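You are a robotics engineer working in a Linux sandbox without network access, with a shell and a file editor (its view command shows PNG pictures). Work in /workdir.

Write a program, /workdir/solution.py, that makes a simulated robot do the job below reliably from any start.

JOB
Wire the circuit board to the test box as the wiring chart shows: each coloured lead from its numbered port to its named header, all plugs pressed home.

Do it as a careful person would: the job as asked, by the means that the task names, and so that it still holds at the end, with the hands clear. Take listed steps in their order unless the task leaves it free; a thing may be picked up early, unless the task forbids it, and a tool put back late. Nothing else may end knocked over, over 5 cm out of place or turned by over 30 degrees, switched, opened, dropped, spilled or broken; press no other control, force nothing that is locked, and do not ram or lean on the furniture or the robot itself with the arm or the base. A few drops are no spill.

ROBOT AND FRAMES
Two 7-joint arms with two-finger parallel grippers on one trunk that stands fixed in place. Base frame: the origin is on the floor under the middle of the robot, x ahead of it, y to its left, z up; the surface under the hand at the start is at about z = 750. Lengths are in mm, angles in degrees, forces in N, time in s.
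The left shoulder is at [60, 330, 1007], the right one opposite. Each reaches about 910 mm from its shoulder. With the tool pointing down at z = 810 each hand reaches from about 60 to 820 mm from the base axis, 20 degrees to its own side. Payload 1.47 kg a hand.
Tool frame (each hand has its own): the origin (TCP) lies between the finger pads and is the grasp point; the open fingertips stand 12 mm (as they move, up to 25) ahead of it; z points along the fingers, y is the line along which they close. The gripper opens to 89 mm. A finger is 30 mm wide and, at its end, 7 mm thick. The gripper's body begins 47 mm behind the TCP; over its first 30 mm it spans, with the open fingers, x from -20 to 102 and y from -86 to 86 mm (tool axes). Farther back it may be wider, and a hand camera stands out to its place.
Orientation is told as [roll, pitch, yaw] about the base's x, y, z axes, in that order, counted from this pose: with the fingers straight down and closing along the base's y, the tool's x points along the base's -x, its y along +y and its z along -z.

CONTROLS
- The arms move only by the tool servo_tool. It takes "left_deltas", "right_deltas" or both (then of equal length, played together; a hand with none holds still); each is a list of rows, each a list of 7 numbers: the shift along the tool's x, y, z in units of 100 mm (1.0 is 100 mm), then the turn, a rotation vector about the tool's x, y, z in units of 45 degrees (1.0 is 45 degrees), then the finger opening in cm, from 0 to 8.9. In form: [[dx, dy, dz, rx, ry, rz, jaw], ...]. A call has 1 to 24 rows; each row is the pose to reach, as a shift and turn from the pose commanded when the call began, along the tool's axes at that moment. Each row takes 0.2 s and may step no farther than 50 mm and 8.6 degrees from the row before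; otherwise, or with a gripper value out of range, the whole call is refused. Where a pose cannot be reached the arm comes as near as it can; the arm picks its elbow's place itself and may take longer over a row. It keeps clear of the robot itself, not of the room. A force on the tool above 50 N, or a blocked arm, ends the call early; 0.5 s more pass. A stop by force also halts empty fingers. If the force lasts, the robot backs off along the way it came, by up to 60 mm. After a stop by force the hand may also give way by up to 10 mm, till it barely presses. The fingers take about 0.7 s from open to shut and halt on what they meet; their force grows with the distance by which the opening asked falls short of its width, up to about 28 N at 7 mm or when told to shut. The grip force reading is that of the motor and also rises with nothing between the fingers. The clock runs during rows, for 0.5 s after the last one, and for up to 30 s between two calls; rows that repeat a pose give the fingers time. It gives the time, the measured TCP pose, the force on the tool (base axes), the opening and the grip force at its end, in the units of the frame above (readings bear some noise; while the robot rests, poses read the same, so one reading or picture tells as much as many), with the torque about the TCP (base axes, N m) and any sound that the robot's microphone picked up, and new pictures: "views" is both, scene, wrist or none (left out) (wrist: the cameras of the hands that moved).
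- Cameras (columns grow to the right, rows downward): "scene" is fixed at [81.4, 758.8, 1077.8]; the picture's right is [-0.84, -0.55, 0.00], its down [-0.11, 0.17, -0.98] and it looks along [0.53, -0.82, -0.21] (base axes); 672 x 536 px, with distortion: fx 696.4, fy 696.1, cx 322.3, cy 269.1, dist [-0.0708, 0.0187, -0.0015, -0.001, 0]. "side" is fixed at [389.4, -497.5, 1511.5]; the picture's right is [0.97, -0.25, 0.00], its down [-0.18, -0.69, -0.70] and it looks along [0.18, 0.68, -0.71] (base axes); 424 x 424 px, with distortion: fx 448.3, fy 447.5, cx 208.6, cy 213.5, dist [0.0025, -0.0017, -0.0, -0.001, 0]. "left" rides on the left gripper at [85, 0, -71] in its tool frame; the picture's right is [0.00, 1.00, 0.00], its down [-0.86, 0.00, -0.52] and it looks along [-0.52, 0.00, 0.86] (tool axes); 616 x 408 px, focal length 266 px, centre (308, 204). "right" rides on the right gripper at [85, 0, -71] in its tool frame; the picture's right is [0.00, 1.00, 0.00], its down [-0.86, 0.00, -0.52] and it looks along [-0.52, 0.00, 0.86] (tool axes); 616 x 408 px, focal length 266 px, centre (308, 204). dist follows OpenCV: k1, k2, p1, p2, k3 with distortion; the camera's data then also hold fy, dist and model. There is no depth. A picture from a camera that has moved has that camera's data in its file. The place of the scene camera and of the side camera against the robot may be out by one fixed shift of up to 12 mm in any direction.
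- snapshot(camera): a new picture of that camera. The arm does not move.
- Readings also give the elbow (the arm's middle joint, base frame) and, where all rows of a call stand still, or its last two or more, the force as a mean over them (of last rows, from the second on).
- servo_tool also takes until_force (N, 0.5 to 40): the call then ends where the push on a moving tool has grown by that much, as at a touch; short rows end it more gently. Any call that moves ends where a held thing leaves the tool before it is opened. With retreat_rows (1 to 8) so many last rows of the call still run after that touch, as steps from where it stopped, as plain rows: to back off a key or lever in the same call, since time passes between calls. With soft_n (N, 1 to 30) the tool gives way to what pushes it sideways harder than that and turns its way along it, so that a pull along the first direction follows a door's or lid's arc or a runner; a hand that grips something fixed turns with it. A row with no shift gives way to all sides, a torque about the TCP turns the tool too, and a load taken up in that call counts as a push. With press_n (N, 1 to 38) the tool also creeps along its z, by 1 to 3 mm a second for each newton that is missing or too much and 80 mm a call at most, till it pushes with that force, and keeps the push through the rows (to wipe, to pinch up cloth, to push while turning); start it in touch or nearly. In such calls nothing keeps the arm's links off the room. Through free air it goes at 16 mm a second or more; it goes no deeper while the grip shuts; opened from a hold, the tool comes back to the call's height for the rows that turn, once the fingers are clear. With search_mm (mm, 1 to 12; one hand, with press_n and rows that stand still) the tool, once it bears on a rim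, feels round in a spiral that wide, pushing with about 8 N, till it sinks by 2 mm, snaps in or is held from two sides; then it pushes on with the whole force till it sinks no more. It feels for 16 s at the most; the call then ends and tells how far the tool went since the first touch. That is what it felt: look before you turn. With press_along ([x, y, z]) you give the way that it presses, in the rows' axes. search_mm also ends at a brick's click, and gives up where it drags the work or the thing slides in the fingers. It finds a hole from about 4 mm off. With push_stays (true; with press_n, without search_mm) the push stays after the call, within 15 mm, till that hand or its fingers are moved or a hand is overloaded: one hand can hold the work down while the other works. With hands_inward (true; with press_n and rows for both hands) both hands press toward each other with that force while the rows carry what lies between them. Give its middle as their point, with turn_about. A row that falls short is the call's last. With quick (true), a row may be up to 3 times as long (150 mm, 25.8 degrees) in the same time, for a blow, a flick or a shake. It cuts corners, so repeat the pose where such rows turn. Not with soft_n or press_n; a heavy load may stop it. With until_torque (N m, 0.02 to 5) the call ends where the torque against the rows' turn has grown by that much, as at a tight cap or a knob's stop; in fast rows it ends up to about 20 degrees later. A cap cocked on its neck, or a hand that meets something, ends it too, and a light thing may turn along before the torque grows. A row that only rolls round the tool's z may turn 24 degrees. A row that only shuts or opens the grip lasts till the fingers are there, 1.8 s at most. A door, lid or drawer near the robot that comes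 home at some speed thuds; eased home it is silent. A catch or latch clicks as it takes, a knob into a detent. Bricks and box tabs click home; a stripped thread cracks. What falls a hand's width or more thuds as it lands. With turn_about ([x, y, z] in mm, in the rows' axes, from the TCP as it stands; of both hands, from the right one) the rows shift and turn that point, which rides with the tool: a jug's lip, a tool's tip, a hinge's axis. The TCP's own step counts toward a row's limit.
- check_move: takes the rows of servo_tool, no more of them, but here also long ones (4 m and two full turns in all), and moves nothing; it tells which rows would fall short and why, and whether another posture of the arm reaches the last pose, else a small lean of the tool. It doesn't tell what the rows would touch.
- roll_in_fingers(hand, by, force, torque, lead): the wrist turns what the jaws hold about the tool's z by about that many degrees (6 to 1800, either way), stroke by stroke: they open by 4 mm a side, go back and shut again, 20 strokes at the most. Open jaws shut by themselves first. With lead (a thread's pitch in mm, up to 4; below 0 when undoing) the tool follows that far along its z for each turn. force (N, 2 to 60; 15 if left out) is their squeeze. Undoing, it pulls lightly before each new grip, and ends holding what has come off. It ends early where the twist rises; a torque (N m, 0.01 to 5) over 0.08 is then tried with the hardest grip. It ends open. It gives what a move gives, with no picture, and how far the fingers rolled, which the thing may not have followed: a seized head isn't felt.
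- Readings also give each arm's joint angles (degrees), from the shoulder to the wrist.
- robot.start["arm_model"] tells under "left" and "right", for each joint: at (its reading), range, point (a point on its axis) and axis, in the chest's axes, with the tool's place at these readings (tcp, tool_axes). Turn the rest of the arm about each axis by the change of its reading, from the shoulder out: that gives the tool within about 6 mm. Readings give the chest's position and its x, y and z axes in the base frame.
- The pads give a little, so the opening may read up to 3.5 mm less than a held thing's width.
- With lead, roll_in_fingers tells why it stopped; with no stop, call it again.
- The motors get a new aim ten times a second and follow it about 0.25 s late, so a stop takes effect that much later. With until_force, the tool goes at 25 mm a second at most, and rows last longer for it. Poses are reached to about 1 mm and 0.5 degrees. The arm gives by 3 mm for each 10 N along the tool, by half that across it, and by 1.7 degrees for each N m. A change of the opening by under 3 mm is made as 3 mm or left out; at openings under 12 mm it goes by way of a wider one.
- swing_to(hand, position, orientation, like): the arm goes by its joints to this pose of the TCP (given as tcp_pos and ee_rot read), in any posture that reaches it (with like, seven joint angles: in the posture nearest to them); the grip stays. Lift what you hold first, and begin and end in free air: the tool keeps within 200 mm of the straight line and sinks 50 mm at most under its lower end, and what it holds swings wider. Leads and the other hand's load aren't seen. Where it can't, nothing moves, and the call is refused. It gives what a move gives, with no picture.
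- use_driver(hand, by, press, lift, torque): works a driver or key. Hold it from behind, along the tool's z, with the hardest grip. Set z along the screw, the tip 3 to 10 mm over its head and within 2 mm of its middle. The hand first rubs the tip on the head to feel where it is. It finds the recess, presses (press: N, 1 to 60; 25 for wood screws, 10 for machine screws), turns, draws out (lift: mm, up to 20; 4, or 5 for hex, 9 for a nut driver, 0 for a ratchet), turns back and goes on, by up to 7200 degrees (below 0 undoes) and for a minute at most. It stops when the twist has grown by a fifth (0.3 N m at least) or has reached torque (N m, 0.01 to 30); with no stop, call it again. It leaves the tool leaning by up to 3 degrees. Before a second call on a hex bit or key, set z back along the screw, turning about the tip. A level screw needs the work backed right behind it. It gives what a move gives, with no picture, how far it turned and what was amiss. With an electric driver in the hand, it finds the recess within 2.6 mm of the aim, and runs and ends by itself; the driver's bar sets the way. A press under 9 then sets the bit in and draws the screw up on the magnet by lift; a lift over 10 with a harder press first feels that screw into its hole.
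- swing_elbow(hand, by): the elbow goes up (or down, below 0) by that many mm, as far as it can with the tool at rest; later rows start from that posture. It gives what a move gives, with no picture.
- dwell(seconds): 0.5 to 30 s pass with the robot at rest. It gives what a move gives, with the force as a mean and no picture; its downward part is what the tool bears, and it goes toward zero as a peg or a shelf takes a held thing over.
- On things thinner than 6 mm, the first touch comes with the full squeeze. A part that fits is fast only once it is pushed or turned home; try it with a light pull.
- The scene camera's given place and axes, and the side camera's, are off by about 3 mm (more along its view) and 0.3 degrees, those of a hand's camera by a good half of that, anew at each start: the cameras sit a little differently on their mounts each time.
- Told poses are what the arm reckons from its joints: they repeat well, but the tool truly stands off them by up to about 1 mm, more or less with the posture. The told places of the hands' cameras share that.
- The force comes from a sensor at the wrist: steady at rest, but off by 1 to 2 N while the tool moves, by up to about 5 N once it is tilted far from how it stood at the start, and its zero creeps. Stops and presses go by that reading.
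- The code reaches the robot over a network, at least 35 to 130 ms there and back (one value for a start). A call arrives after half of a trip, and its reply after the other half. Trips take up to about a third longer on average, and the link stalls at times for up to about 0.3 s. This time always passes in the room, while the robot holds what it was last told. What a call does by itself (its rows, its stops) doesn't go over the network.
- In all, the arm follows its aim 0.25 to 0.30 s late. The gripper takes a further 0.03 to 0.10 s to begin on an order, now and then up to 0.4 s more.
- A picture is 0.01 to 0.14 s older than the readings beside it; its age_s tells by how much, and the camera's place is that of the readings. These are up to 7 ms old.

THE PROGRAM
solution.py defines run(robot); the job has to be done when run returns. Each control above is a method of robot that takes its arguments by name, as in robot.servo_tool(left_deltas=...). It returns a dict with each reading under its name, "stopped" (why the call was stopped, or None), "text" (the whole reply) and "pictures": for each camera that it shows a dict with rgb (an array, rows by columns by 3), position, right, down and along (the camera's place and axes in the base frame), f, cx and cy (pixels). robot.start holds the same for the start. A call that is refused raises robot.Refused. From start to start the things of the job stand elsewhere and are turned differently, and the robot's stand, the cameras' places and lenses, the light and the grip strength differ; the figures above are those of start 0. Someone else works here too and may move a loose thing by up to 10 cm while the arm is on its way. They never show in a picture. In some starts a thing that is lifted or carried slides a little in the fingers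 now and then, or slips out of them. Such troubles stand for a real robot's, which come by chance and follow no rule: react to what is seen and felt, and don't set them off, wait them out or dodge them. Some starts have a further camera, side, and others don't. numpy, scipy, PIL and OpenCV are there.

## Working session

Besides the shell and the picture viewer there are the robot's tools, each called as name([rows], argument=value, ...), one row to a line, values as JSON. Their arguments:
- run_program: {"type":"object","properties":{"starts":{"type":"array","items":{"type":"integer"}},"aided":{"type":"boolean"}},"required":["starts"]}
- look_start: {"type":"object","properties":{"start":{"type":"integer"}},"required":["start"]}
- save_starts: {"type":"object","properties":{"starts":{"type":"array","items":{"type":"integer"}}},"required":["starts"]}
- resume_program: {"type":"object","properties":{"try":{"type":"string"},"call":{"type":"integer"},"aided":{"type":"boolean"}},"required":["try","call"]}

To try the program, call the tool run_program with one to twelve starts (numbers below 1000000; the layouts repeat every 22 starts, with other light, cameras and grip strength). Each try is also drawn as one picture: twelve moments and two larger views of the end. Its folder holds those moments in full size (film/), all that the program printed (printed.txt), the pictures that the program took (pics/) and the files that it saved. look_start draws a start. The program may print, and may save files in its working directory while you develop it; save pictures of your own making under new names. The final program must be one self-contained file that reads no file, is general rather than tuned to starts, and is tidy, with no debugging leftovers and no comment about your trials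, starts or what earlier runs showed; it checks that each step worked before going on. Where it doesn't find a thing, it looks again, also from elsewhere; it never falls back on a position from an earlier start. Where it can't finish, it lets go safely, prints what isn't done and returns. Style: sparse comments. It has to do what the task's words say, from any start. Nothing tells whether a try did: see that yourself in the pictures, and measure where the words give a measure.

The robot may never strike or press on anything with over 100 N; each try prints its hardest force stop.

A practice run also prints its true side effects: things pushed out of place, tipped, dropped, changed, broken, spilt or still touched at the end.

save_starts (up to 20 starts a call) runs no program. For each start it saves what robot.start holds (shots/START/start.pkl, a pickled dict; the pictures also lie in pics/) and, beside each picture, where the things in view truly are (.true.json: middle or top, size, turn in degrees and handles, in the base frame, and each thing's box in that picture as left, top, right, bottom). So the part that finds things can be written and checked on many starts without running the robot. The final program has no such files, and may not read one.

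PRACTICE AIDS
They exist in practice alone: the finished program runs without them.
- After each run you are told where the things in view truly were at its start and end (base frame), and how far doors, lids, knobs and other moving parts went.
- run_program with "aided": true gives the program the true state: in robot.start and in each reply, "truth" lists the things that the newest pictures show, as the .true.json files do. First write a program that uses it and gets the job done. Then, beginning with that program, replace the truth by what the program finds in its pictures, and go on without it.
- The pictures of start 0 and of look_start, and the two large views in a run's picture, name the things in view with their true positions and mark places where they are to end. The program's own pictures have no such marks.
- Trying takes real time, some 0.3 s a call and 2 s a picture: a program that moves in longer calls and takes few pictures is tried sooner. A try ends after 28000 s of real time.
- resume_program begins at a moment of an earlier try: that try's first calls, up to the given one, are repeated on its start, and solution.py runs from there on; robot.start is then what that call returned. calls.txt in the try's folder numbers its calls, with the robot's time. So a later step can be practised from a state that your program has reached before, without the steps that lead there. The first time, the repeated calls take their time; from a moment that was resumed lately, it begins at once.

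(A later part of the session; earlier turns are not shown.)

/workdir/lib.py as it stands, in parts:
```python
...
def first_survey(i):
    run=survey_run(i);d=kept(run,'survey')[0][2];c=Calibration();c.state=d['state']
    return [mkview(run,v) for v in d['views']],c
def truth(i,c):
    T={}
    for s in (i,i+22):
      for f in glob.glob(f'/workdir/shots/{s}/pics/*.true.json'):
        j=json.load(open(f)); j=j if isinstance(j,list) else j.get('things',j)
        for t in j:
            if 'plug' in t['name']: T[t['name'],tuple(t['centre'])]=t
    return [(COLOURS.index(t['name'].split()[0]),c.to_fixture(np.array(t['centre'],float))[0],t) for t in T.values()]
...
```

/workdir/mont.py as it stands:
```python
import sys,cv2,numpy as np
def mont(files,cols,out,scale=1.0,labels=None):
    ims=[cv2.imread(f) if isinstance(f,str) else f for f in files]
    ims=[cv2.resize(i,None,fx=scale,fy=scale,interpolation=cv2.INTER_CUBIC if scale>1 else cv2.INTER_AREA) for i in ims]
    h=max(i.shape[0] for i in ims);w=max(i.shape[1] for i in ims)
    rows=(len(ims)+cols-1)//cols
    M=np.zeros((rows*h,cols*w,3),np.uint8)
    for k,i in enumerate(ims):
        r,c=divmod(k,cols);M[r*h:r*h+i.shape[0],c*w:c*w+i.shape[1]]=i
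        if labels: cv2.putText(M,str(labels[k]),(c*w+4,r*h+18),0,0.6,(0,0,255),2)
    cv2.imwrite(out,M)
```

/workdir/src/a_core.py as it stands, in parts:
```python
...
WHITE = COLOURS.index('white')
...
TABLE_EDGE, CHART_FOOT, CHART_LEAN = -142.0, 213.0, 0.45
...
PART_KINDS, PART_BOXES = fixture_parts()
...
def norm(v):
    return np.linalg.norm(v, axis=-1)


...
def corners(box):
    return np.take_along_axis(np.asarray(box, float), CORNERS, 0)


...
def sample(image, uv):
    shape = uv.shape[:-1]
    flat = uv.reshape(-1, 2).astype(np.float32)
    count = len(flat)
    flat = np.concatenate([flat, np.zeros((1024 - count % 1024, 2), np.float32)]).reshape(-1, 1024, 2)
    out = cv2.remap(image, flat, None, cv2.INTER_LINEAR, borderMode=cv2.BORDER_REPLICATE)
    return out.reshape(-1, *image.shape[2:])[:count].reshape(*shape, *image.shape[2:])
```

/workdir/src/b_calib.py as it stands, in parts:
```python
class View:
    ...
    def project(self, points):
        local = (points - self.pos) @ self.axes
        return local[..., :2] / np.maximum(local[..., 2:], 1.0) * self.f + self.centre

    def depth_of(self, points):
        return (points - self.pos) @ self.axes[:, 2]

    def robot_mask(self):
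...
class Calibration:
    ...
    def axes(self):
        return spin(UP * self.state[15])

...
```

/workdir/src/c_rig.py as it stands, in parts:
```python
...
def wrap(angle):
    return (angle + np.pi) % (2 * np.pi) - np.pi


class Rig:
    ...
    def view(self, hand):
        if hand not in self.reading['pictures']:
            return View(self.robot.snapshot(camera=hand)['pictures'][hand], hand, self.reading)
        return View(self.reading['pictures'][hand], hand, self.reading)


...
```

View /workdir/v/a.png

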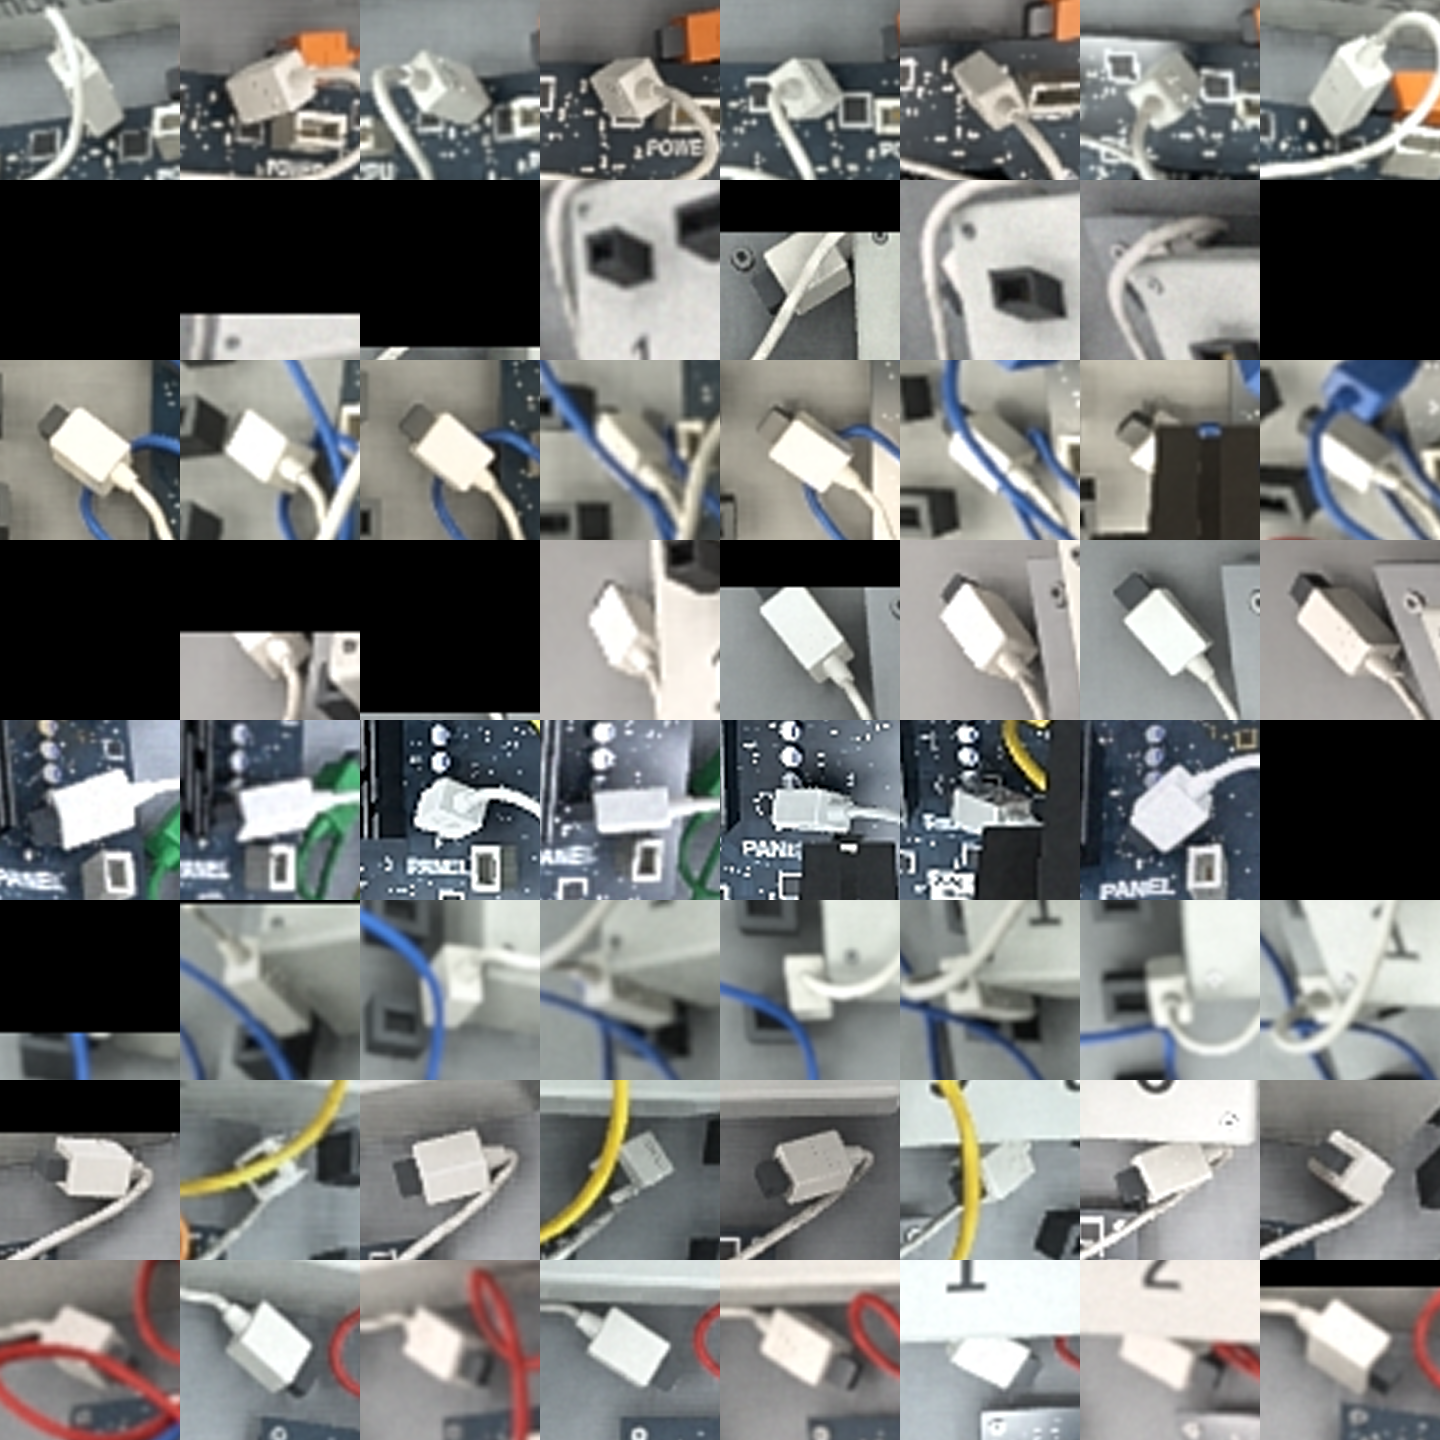

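```bash
cd /workdir; cat > src/d_colour.py <<'EOF'
GROUNDS = ('none', 'table', 'chart', *dict.fromkeys(PART_KINDS))
NOTHING, UNSURE, HIDDEN = 6, 7, 8


def render_fixture(view):
    """Per pixel: the depth of the bare fixture, and which of GROUNDS is there."""
    rows, cols = view.rgb.shape[:2]
    u, v = np.meshgrid((np.arange(cols) - view.centre[0]) / view.f, (np.arange(rows) - view.centre[1]) / view.f)
    rays = (np.stack([u, v, np.ones_like(u)], -1) @ view.axes.T + 1e-9).astype(np.float32)
    depth = np.where(rays[..., 2] < 0, -view.pos[2] / rays[..., 2], 1e4).astype(np.float32)
    x, y = (view.pos[k] + rays[..., k] * depth for k in (0, 1))
    ground = ((x > TABLE_EDGE + 2) & (x < 300) & (y > -325) & (y < 385)).astype(np.uint8)
    depth[ground == 0] = 1e4
    face = np.array([1, 0, -CHART_LEAN])
    reach = (CHART_FOOT + 4 - view.pos @ face) / (rays @ face)
    hit = (reach > 0) & (reach < depth) & (np.abs(view.pos[1] + rays[..., 1] * reach) < 185)
    ground[hit] = GROUNDS.index('chart')
    for kind, box in zip(PART_KINDS, PART_BOXES):
        uv = view.project(corners(box))
        (u0, v0), (u1, v1) = np.clip([uv.min(0), uv.max(0) + 2], 0, [cols, rows]).astype(int)
        slabs = ((box - view.pos)[:, None, None] / rays[v0:v1, u0:u1]).astype(np.float32)
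        near, far = slabs.min(0).max(-1), slabs.max(0).min(-1)
        hit = (near < far) & (near > 0) & (near < depth[v0:v1, u0:u1])
        depth[v0:v1, u0:u1][hit] = near[hit]
        ground[v0:v1, u0:u1][hit] = GROUNDS.index(kind)
    return depth, ground
EOF
cat > t3.py <<'EOF'
from lib import *
ims=[]
for i,k in ((0,2),(17,4),(18,3),(20,4)):
    V,c=first_survey(i);v=V[k];t=time.time();d,g=render_fixture(v);print(time.time()-t)
    rgb=v.rgb.astype(np.float32);free=v.robot_mask()==0
    ref=np.median(rgb[(g==GROUNDS.index('plate'))&free],0)
    print(i,{n:np.median(rgb[(g==j)&free],0)/ref for j,n in enumerate(GROUNDS) if n in('table','chart','box','board','header') and ((g==j)&free).any()},ref)
    n=rgb/ref;b=cv2.GaussianBlur(n,(0,0),.8)
    warm=(b[...,0]+b[...,1]-2*b[...,2])/(b.sum(2)/3+.1)/2
    im=v.rgb[...,::-1].copy();im[cv2.Canny(g*20,5,10)>0]=(255,0,255)
    ims+=[im[:290],cv2.cvtColor(np.clip(128+warm*1200,0,255).astype(np.uint8),cv2.COLOR_GRAY2BGR)[:290],cv2.applyColorMap(np.clip((n.mean(2)-.5)*255,0,255).astype(np.uint8),cv2.COLORMAP_JET)[:290]]
mont(ims,3,'v/a.png')
EOF
python t3.py
```

```text
0.049039363861083984
0 {'table': array([1.05, 1.04, 1.06], dtype=float32), 'chart': array([1.07, 1.04, 1.03], dtype=float32), 'board': array([0.57, 0.59, 0.65], dtype=float32), 'box': array([1.46, 1.44, 1.43], dtype=float32), 'header': array([1.05, 0.98, 0.88], dtype=float32)} [152. 159. 155.]
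0.0363459587097168
17 {'table': array([1.17, 1.2 , 1.21], dtype=float32), 'chart': array([0.87, 0.88, 0.89], dtype=float32), 'board': array([0.79, 0.83, 0.77], dtype=float32), 'box': array([1.51, 1.51, 1.46], dtype=float32), 'header': array([1.27, 1.12, 1.  ], dtype=float32)} [143. 147. 145.]
0.04188704490661621
18 {'table': array([1.14, 1.14, 1.15], dtype=float32), 'chart': array([0.88, 0.87, 0.8 ], dtype=float32), 'board': array([0.71, 0.71, 0.68], dtype=float32), 'box': array([1.53, 1.51, 1.47], dtype=float32), 'header': array([1.31, 1.06, 0.82], dtype=float32)} [134. 142. 143.]
0.03890252113342285
20 {'table': array([1.11, 1.16, 1.21], dtype=float32), 'chart': array([0.95, 1.  , 1.04], dtype=float32), 'board': array([0.81, 0.8 , 0.88], dtype=float32), 'box': array([1.56, 1.61, 1.62], dtype=float32), 'header': array([1.22, 1.1 , 1.09], dtype=float32)} [142. 135. 129.]
```

View /workdir/v/a.png

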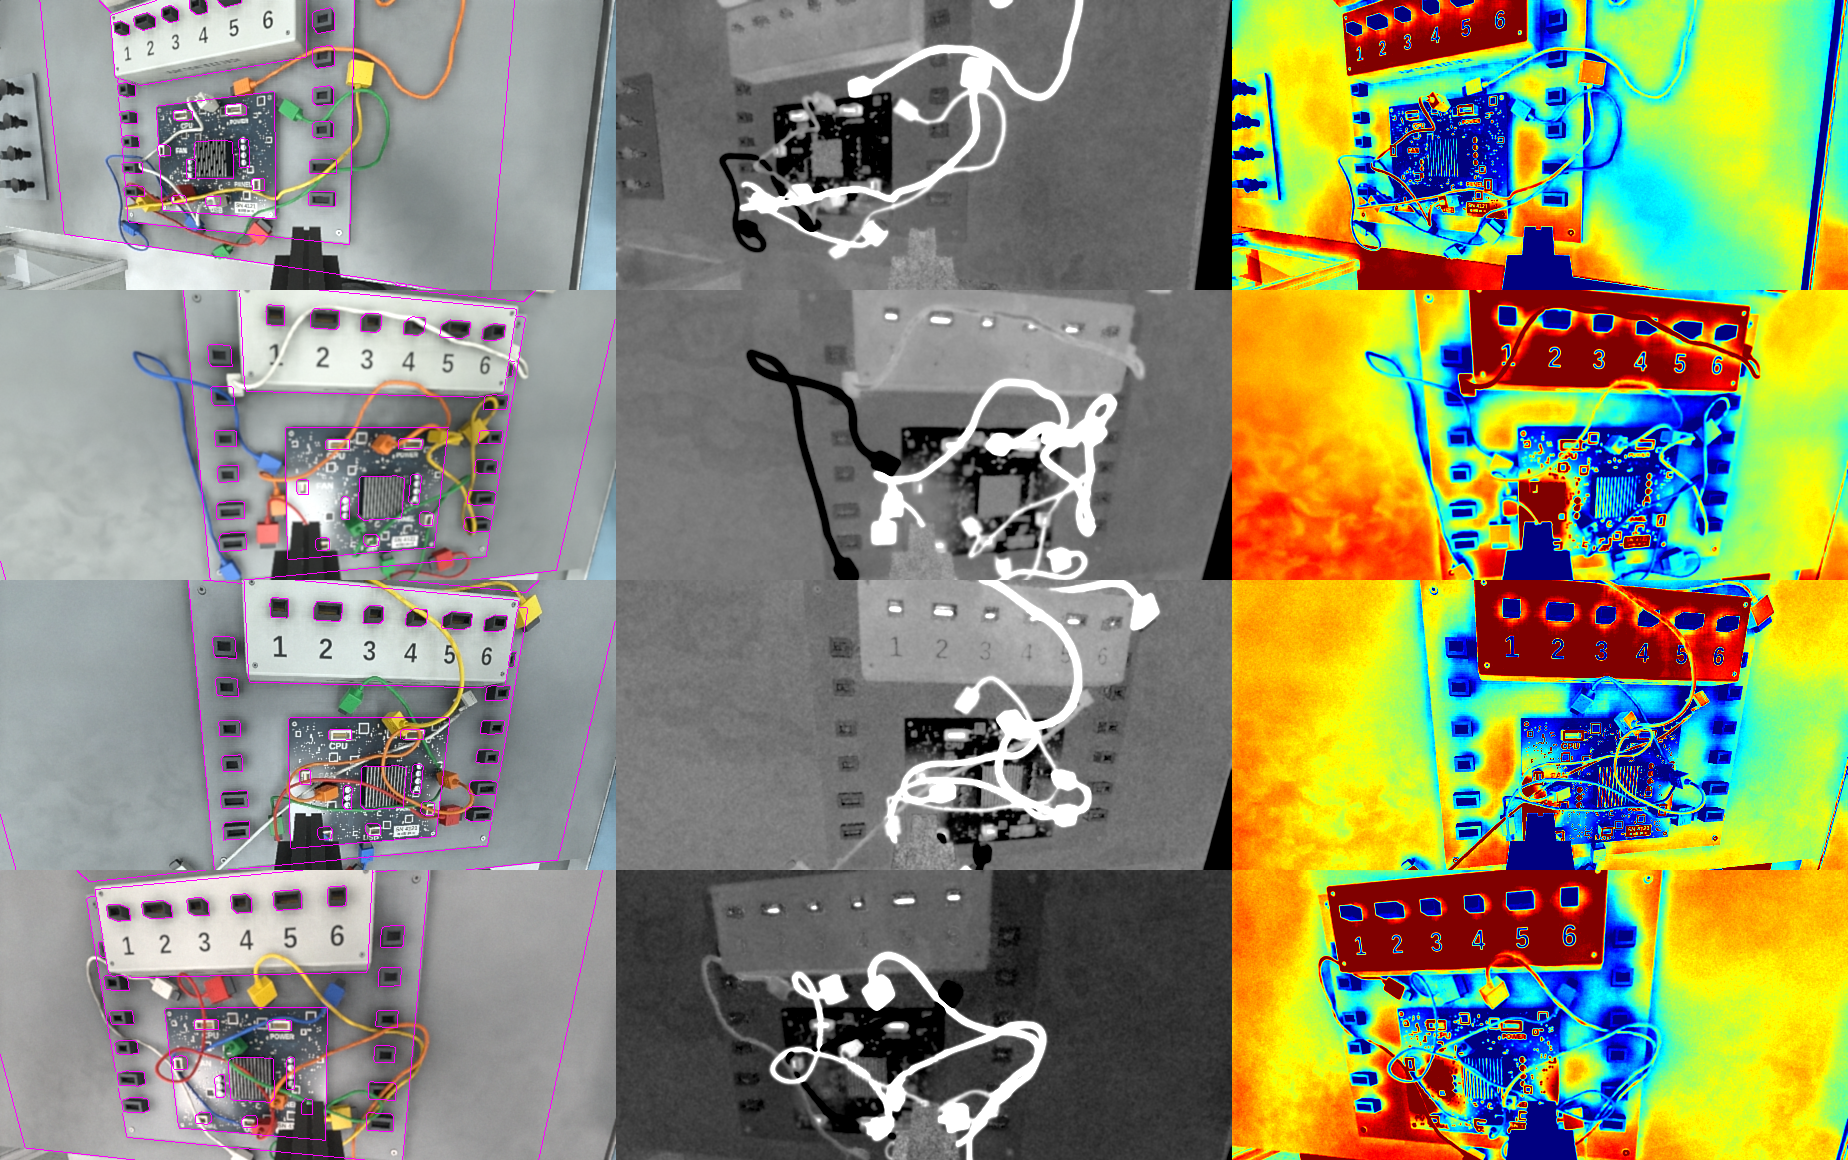

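```bash
cd /workdir; cat >> src/d_colour.py <<'EOF'


def balance(view):
    """Brightness relative to the bench, and chroma (red against green, yellow against blue) relative to its grey."""
    rgb = view.rgb.astype(np.float32) + 4
    bench = rgb[np.isin(view.ground, (GROUNDS.index('table'), GROUNDS.index('plate'))) & ~view.hidden][::7]
    bench = bench if len(bench) > 200 else rgb[~view.hidden][::7]
    tint = bench / bench.mean(1, keepdims=True)
    grey = np.median(tint, 0)
    for limit in (0.06, 0.03):
        off = norm(tint - grey)
        grey = np.median(tint[off <= max(limit, np.percentile(off, 20))], 0)
    rgb /= grey * np.median(bench.mean(1))
    light = rgb @ np.float32([0.3, 0.59, 0.11])
    soft = cv2.GaussianBlur(rgb, (0, 0), 0.6)
    chroma = soft @ np.float32([[0.87, 0.5], [-0.87, 0.5], [0, -1]])
    return light, chroma / (cv2.GaussianBlur(light, (0, 0), 1.2)[..., None] + 0.25)
EOF
cat > t3.py <<'EOF'
from lib import *
S={k:[] for k in list(range(6))+['table','plate','board','box','header','chart','holder']}
for i in range(22):
    V,c=first_survey(i);T=truth(i,c)
    for v in V:
        v.depth,v.ground=render_fixture(v);v.hidden=v.robot_mask()>0;l,ch=balance(v)
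        for k,p,t in T:
            u,w=v.project(p-0).round().astype(int)
            if 3<u<612 and 3<w<404 and not v.hidden[w,u] and v.depth[w,u]>v.depth_of(p): S[k].append([*ch[w,u],l[w,u]])
        for k in list(S)[6:]:
            m=cv2.erode(((v.ground==GROUNDS.index(k))&~v.hidden).astype(np.uint8),np.ones((5,5)))>0
            if m.sum()>20: S[k].append([*np.median(ch[m],0),np.median(l[m])])
np.set_printoptions(precision=3)
for k,a in S.items():
    a=np.array(a);h=np.degrees(np.arctan2(a[:,1],a[:,0]));q=[5,25,50,75,95]
    print(k,len(a),'hue',np.percentile(h,q).round(),'sat',np.percentile(norm(a[:,:2]),q),'l',np.percentile(a[:,2],q).round(2), np.median(a[:,:2],0))
EOF
python t3.py
```

```text
0 279 hue [-112. -111. -110. -109.    3.] sat [0.323 0.542 0.633 0.705 0.76 ] l [0.39 0.59 0.74 0.86 1.04] [-0.218 -0.596]
1 296 hue [31. 32. 32. 32. 33.] sat [0.469 0.724 0.819 0.892 0.967] l [0.4  0.63 0.77 0.86 1.04] [0.695 0.434]
2 290 hue [ 88. 163. 164. 165. 167.] sat [0.29  0.373 0.432 0.474 0.516] l [0.43 0.66 0.83 0.93 1.06] [-0.412  0.115]
3 284 hue [-83.  42.  56.  65.  78.] sat [0.017 0.038 0.054 0.069 0.117] l [0.87 1.31 1.46 1.54 1.63] [0.026 0.044]
4 317 hue [72. 76. 77. 80. 86.] sat [0.413 0.57  0.649 0.694 0.759] l [0.74 1.   1.22 1.33 1.46] [0.144 0.626]
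5 14 hue [53. 54. 56. 58. 61.] sat [0.494 0.615 0.682 0.734 0.763] l [0.91 0.98 1.02 1.1  1.18] [0.384 0.567]
table 171 hue [ 61.  76.  85. 100. 138.] sat [0.    0.001 0.001 0.001 0.002] l [1.   1.01 1.01 1.02 1.03] [0.    0.001]
plate 171 hue [-105.  -90.  -76.  -24.   21.] sat [0.002 0.003 0.003 0.004 0.006] l [0.85 0.9  0.93 0.97 1.01] [ 0.001 -0.003]
board 171 hue [-134. -124. -120. -112.  -31.] sat [0.007 0.022 0.045 0.086 0.117] l [0.46 0.51 0.58 0.68 0.8 ] [-0.024 -0.039]
box 171 hue [62. 67. 70. 73. 79.] sat [0.027 0.032 0.035 0.041 0.052] l [0.82 1.   1.34 1.39 1.47] [0.012 0.033]
header 171 hue [62. 65. 68. 71. 74.] sat [0.07  0.081 0.092 0.102 0.121] l [0.58 0.7  0.79 0.87 0.93] [0.035 0.085]
chart 171 hue [-140.   30.   64.   68.  105.] sat [0.003 0.009 0.015 0.059 0.07 ] l [0.79 0.87 0.95 1.15 1.31] [0.011 0.01 ]
holder 171 hue [-128. -120. -117. -115. -112.] sat [0.014 0.021 0.026 0.03  0.036] l [0.33 0.38 0.42 0.47 0.51] [-0.012 -0.023]
```

```bash
cd /workdir; cat >> src/d_colour.py <<'EOF'


HUES = np.radians([-110, 32, 164, 58, 77, 56])
VIVID = np.array([0.6, 0.76, 0.42, 0.045, 0.6, 0.64])


def grow(mask, pixels):
    disc = cv2.getStructuringElement(cv2.MORPH_ELLIPSE, (2 * pixels + 1,) * 2)
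    return cv2.dilate(mask.astype(np.uint8), disc) > 0


def classify(view):
    """Give each pixel a lead's colour, NOTHING, UNSURE or HIDDEN, and the share of it that this colour covers."""
    if view.labels is not None:
        return
    view.depth, view.ground = render_fixture(view)
    view.hidden = view.robot_mask() > 0
    view.light, chroma = balance(view)
    on = {kind: view.ground == k for k, kind in enumerate(GROUNDS)}
    strength = norm(chroma)
    hue = np.arctan2(chroma[..., 1], chroma[..., 0])
    off = np.abs(wrap(hue[..., None] - HUES.astype(np.float32)))
    off[..., WHITE] = np.inf
    nearest = off.argmin(-1)
    cover = strength / VIVID[nearest]
    dark_blue = (nearest == 0) & (on['board'] | on['none'] | on['chart'])
    cover[dark_blue] = cover[dark_blue] * 1.3 - 0.3
    coloured = (cover > 0.27) & (view.light > 0.2)
    labels = np.where(coloured, np.where(off.min(-1) < 0.4, nearest, UNSURE), NOTHING).astype(np.uint8)

    warmth = chroma @ np.float32([math.cos(HUES[WHITE]), math.sin(HUES[WHITE])])
    plain = (on['table'] | on['plate']) & (strength < 0.02) & ~view.hidden
    blur = [cv2.GaussianBlur(cv2.resize(x.astype(np.float32), None, fx=0.25, fy=0.25, interpolation=cv2.INTER_AREA),
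                             (0, 0), 2) for x in (view.light * plain, plain)]
    around = cv2.resize((blur[0] + 0.01) / (blur[1] + 0.01), view.light.shape[::-1])
    brighter = view.light / around - 1
    white = np.where(on['table'] | on['plate'],
                     np.minimum(warmth / VIVID[WHITE] + np.clip(brighter, 0, 0.4) * 1.6, (brighter + 0.4) * 4),
                     np.minimum(warmth / VIVID[WHITE] + 0.35, (view.light - 0.55) * 2.5))
    halo = grow(coloured, 2) | grow(strength > 0.3, 3)
    pale = on['box'] | on['header'] | on['chart'] | on['can'] | (on['none'] & (view.light > 1.15))
    pale = grow(pale, 1) & ~cv2.erode((on['port'] | on['holder']).astype(np.uint8), np.ones((3, 3))).astype(bool)
    is_white = ~coloured & (white > 0.33)
    labels[is_white] = np.where((pale | halo)[is_white], UNSURE, WHITE)
    cover = np.where(coloured, cover, white)
    labels[view.hidden] = HIDDEN
    labels[[0, -1]] = labels[:, [0, -1]] = HIDDEN
    view.labels, view.cover = labels, np.clip(cover, 0, 1).astype(np.float16)
    view.pale = (pale & (view.light > 0.6)) | (halo & ~coloured & (view.light > 0.8))
    view.bare = ~coloured


def evidence(view, colour):
    """Per pixel +1 where this colour shows, -1 where it doesn't, 0 where it may be hidden."""
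    own = view.labels == colour
    value = np.where(own, np.clip(view.cover * 3.0 - 1.5, -1, 1), -0.15).astype(np.float32)
    if colour == WHITE:
        value[view.labels == NOTHING] = -1
        value[view.pale & ~own] = 0
    else:
        value[view.bare] = -1
        value[view.labels == WHITE] = -0.5
    value[view.labels == HIDDEN] = 0
    return value
EOF
cat > t3.py <<'EOF'
from lib import *
PAL=np.array([[255,80,0],[0,0,255],[0,200,0],[255,255,255],[0,255,255],[0,140,255],[40,40,40],[130,60,130],[0,0,0]],np.uint8)
ims=[]
for i,k in ((0,2),(17,4),(18,3),(20,4)):
    V,c=first_survey(i);v=V[k];t=time.time();classify(v);print(time.time()-t)
    ims+=[cv2.resize(x[:270,80:500],None,fx=1.5,fy=1.5,interpolation=cv2.INTER_NEAREST) for x in(v.rgb[...,::-1],PAL[v.labels],cv2.cvtColor((evidence(v,WHITE)*127+128).astype(np.uint8),cv2.COLOR_GRAY2BGR))]
mont(ims,3,'v/a.png')
EOF
python t3.py
```

```text
0.10256552696228027
0.10055780410766602
0.1249074935913086
0.11055564880371094
```

View /workdir/v/a.png

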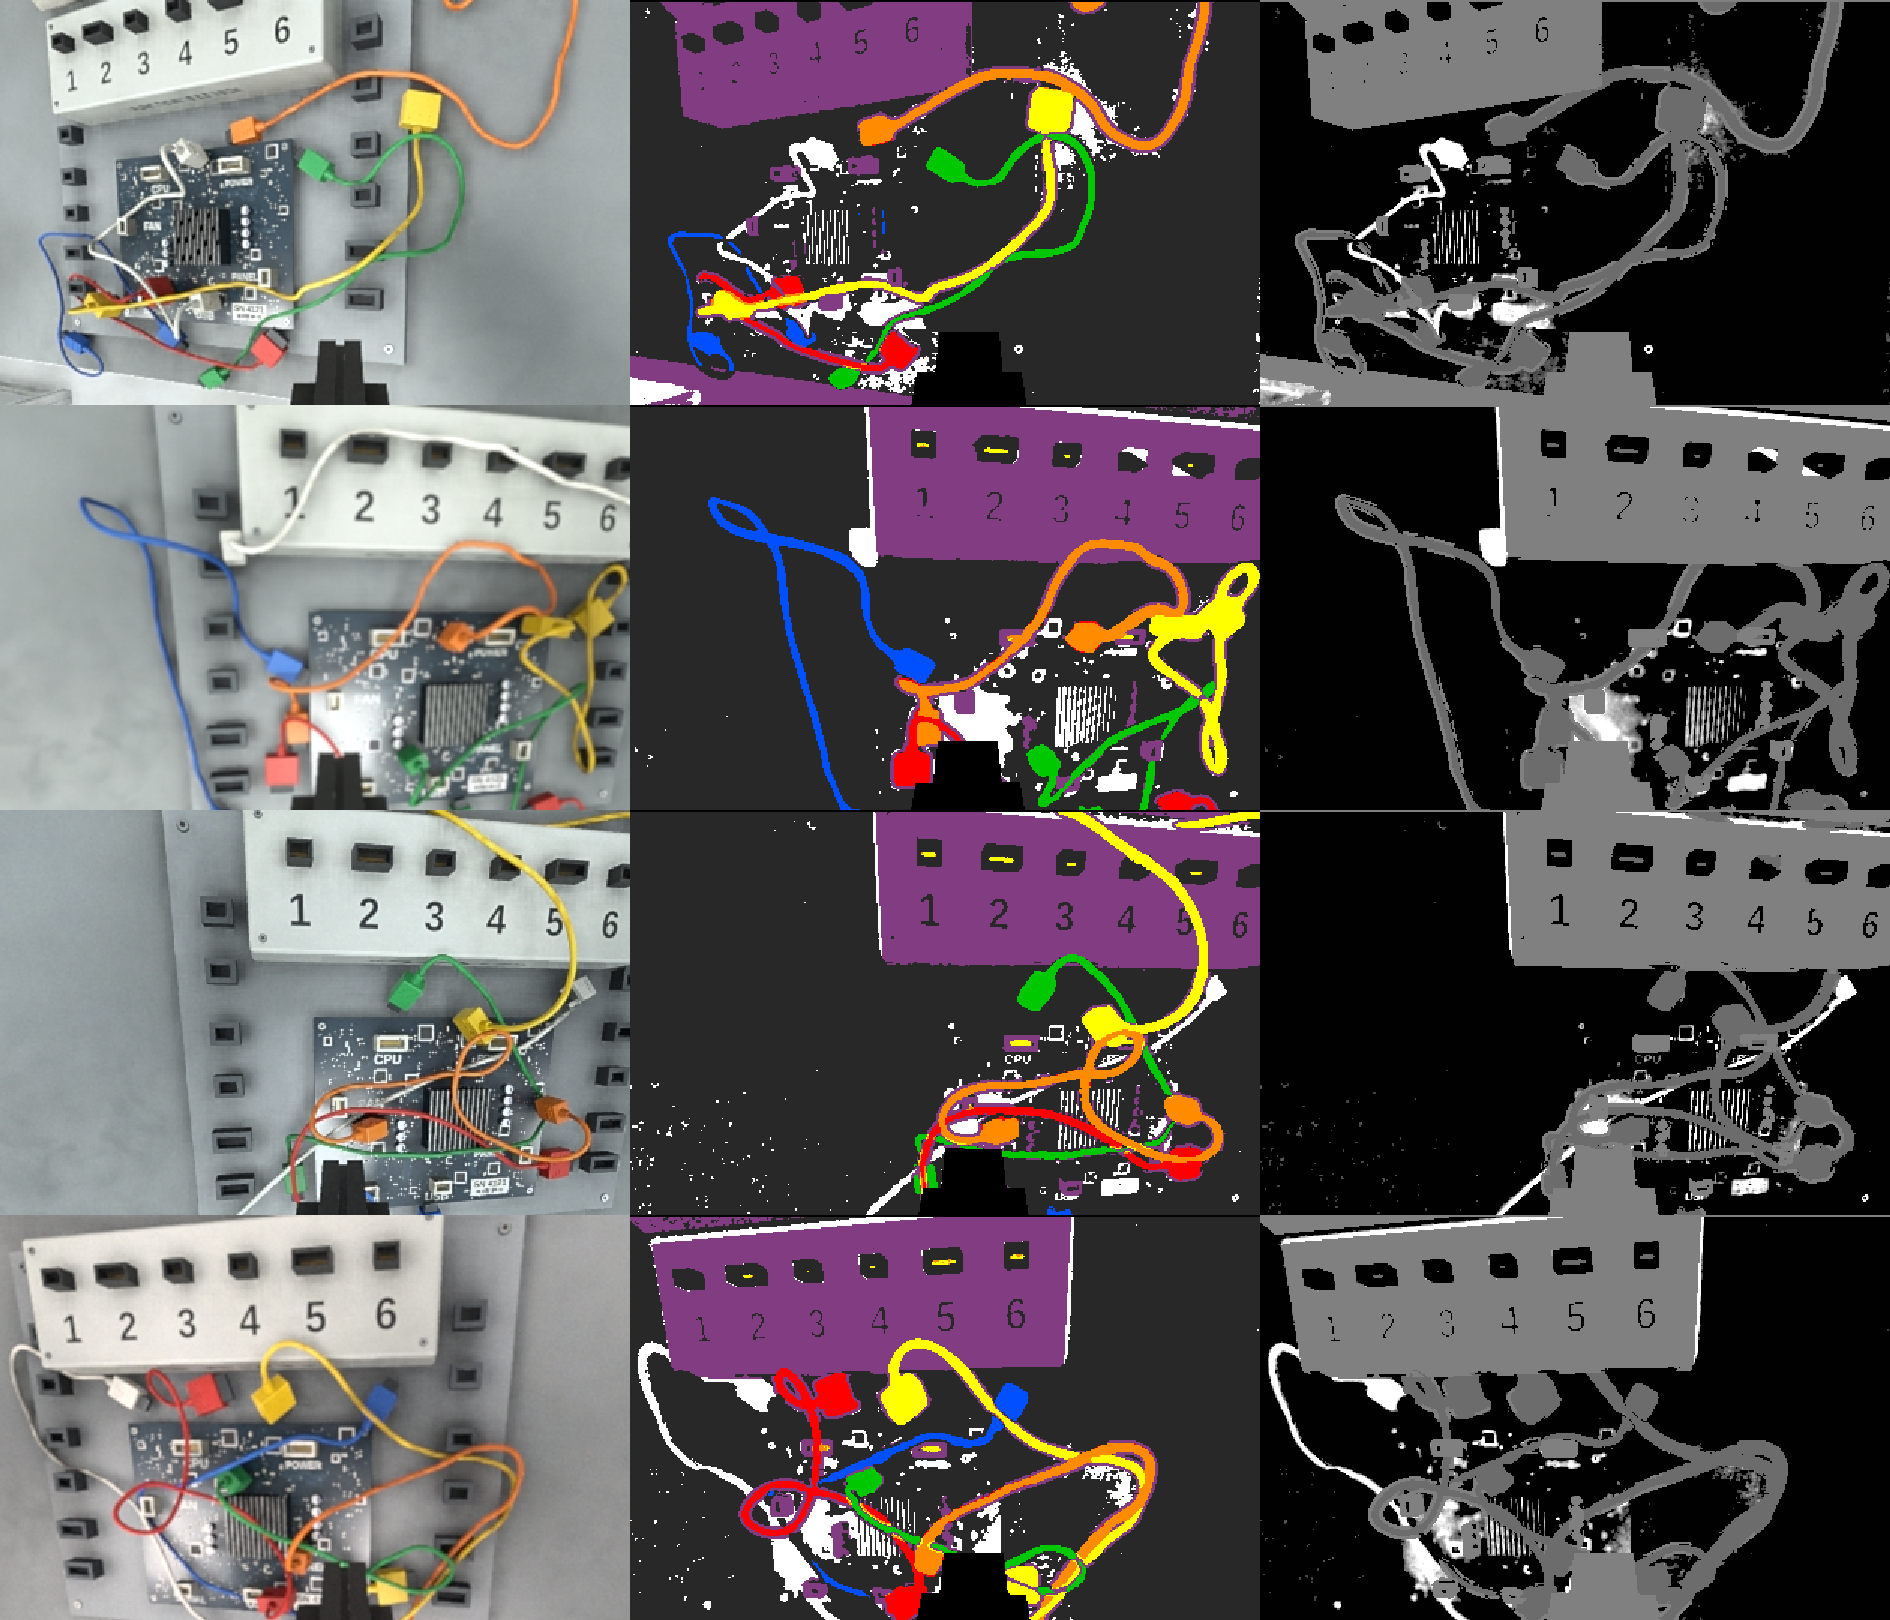

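```bash
cd /workdir; cat > t3.py <<'EOF'
from lib import *
A={15.6:[],45:[],0:[]};foot=[]
G={15.6:(np.arange(85,-110,-.4),np.arange(105,-105,-.4)),45:(np.arange(200,100,-.5),np.arange(145,-145,-.5)),0:(np.arange(260,-170,-1.),np.arange(450,-450,-1.))}
for i in range(22):
    V,c=first_survey(i);F=[]
    for v in V:
        free=np.pad(1-v.robot_mask()[1:-1,1:-1],1).astype(np.float32);g=v.rgb.mean(2).astype(np.float32);g/=np.median(g[:200])
        for z,(xs,ys) in G.items():
            X=np.stack(np.broadcast_arrays(xs[:,None],ys,z*1.),-1);uv=v.project(X)
            im=np.where(sample(free,uv)>.99,sample(g,uv),np.nan).astype(np.float16)
            if z or i%3==0: A[z].append(im)
        if v.pos[0]>150:
            xs=np.arange(200,250,.5);X=np.stack(np.broadcast_arrays(xs[:,None],np.arange(-150,150,10.),0.),-1);uv=v.project(X)
            p=np.nanmedian(np.where(sample(free,uv)>.99,sample(g,uv),np.nan),1);F.append(xs[np.nanargmax(p[3:]-p[:-3])+2] if np.isfinite(p[5]) else 0)
    foot.append(F)
print(foot)
out=[]
for z,(xs,ys) in G.items():
    m=np.nanmedian(np.array(A[z][::2],np.float32),0);im=cv2.cvtColor(np.clip(np.nan_to_num(m)*150,0,255).astype(np.uint8),cv2.COLOR_GRAY2BGR)
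    if z==45:
        p=np.nanmedian(m[:,60:-60],1);d=p[2:]-p[:-2];print('box x',xs[d.argmax()+1],xs[d.argmin()+1]);p=np.nanmedian(m[40:-30],0);d=p[2:]-p[:-2];print('y',ys[d.argmax()+1],ys[d.argmin()+1])
    st=20 if z else 100
    for k,x in enumerate(xs):
        if abs(x/st-round(x/st))<1e-6: cv2.putText(im,'_%d'%round(x),(0,k),0,.4,(0,0,255))
    for k,y in enumerate(ys):
        if abs(y/st-round(y/st))<1e-6: cv2.putText(im,'|%d'%round(y),(k-1,im.shape[0]-4),0,.4,(0,0,255))
    out.append(im)
M=np.zeros((700,1480,3),np.uint8)
for im,(r,c) in zip(out,((0,0),(495,0),(0,580))): M[r:r+im.shape[0],c:c+im.shape[1]]=im
cv2.imwrite('v/a.png',M)
EOF
python t3.py 2>&1 | grep -v -i warn
```

```text
  m=np.nanmedian(np.array(A[z][::2],np.float32),0);im=cv2.cvtColor(np.clip(np.nan_to_num(m)*150,0,255).astype(np.uint8),cv2.COLOR_GRAY2BGR)
[[np.float64(242.0), np.float64(246.0)], [np.float64(228.0), np.float64(228.0)], [np.float64(207.5), np.float64(245.5)], [np.float64(238.0), np.float64(238.0)], [np.float64(231.0)], [np.float64(234.5), np.float64(235.0)], [np.float64(232.5), np.float64(232.5)], [np.float64(235.5), np.float64(235.5)], [np.float64(239.0), np.float64(239.0)], [np.float64(241.0), np.float64(241.0)], [np.float64(234.0)], [np.float64(233.0)], [np.float64(228.0), np.float64(228.0)], [np.float64(234.5), np.float64(234.5)], [np.float64(238.0), np.float64(238.0)], [np.float64(243.0), np.float64(228.0)], [np.float64(238.0)], [np.float64(246.5), np.float64(246.0)], [np.float64(233.5), np.float64(206.5)], [np.float64(235.5), np.float64(235.5)], [np.float64(208.5), np.float64(247.5)], [np.float64(201.0), np.float64(233.5)]]
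box x 194.5 169.0
y 102.5 106.5
```

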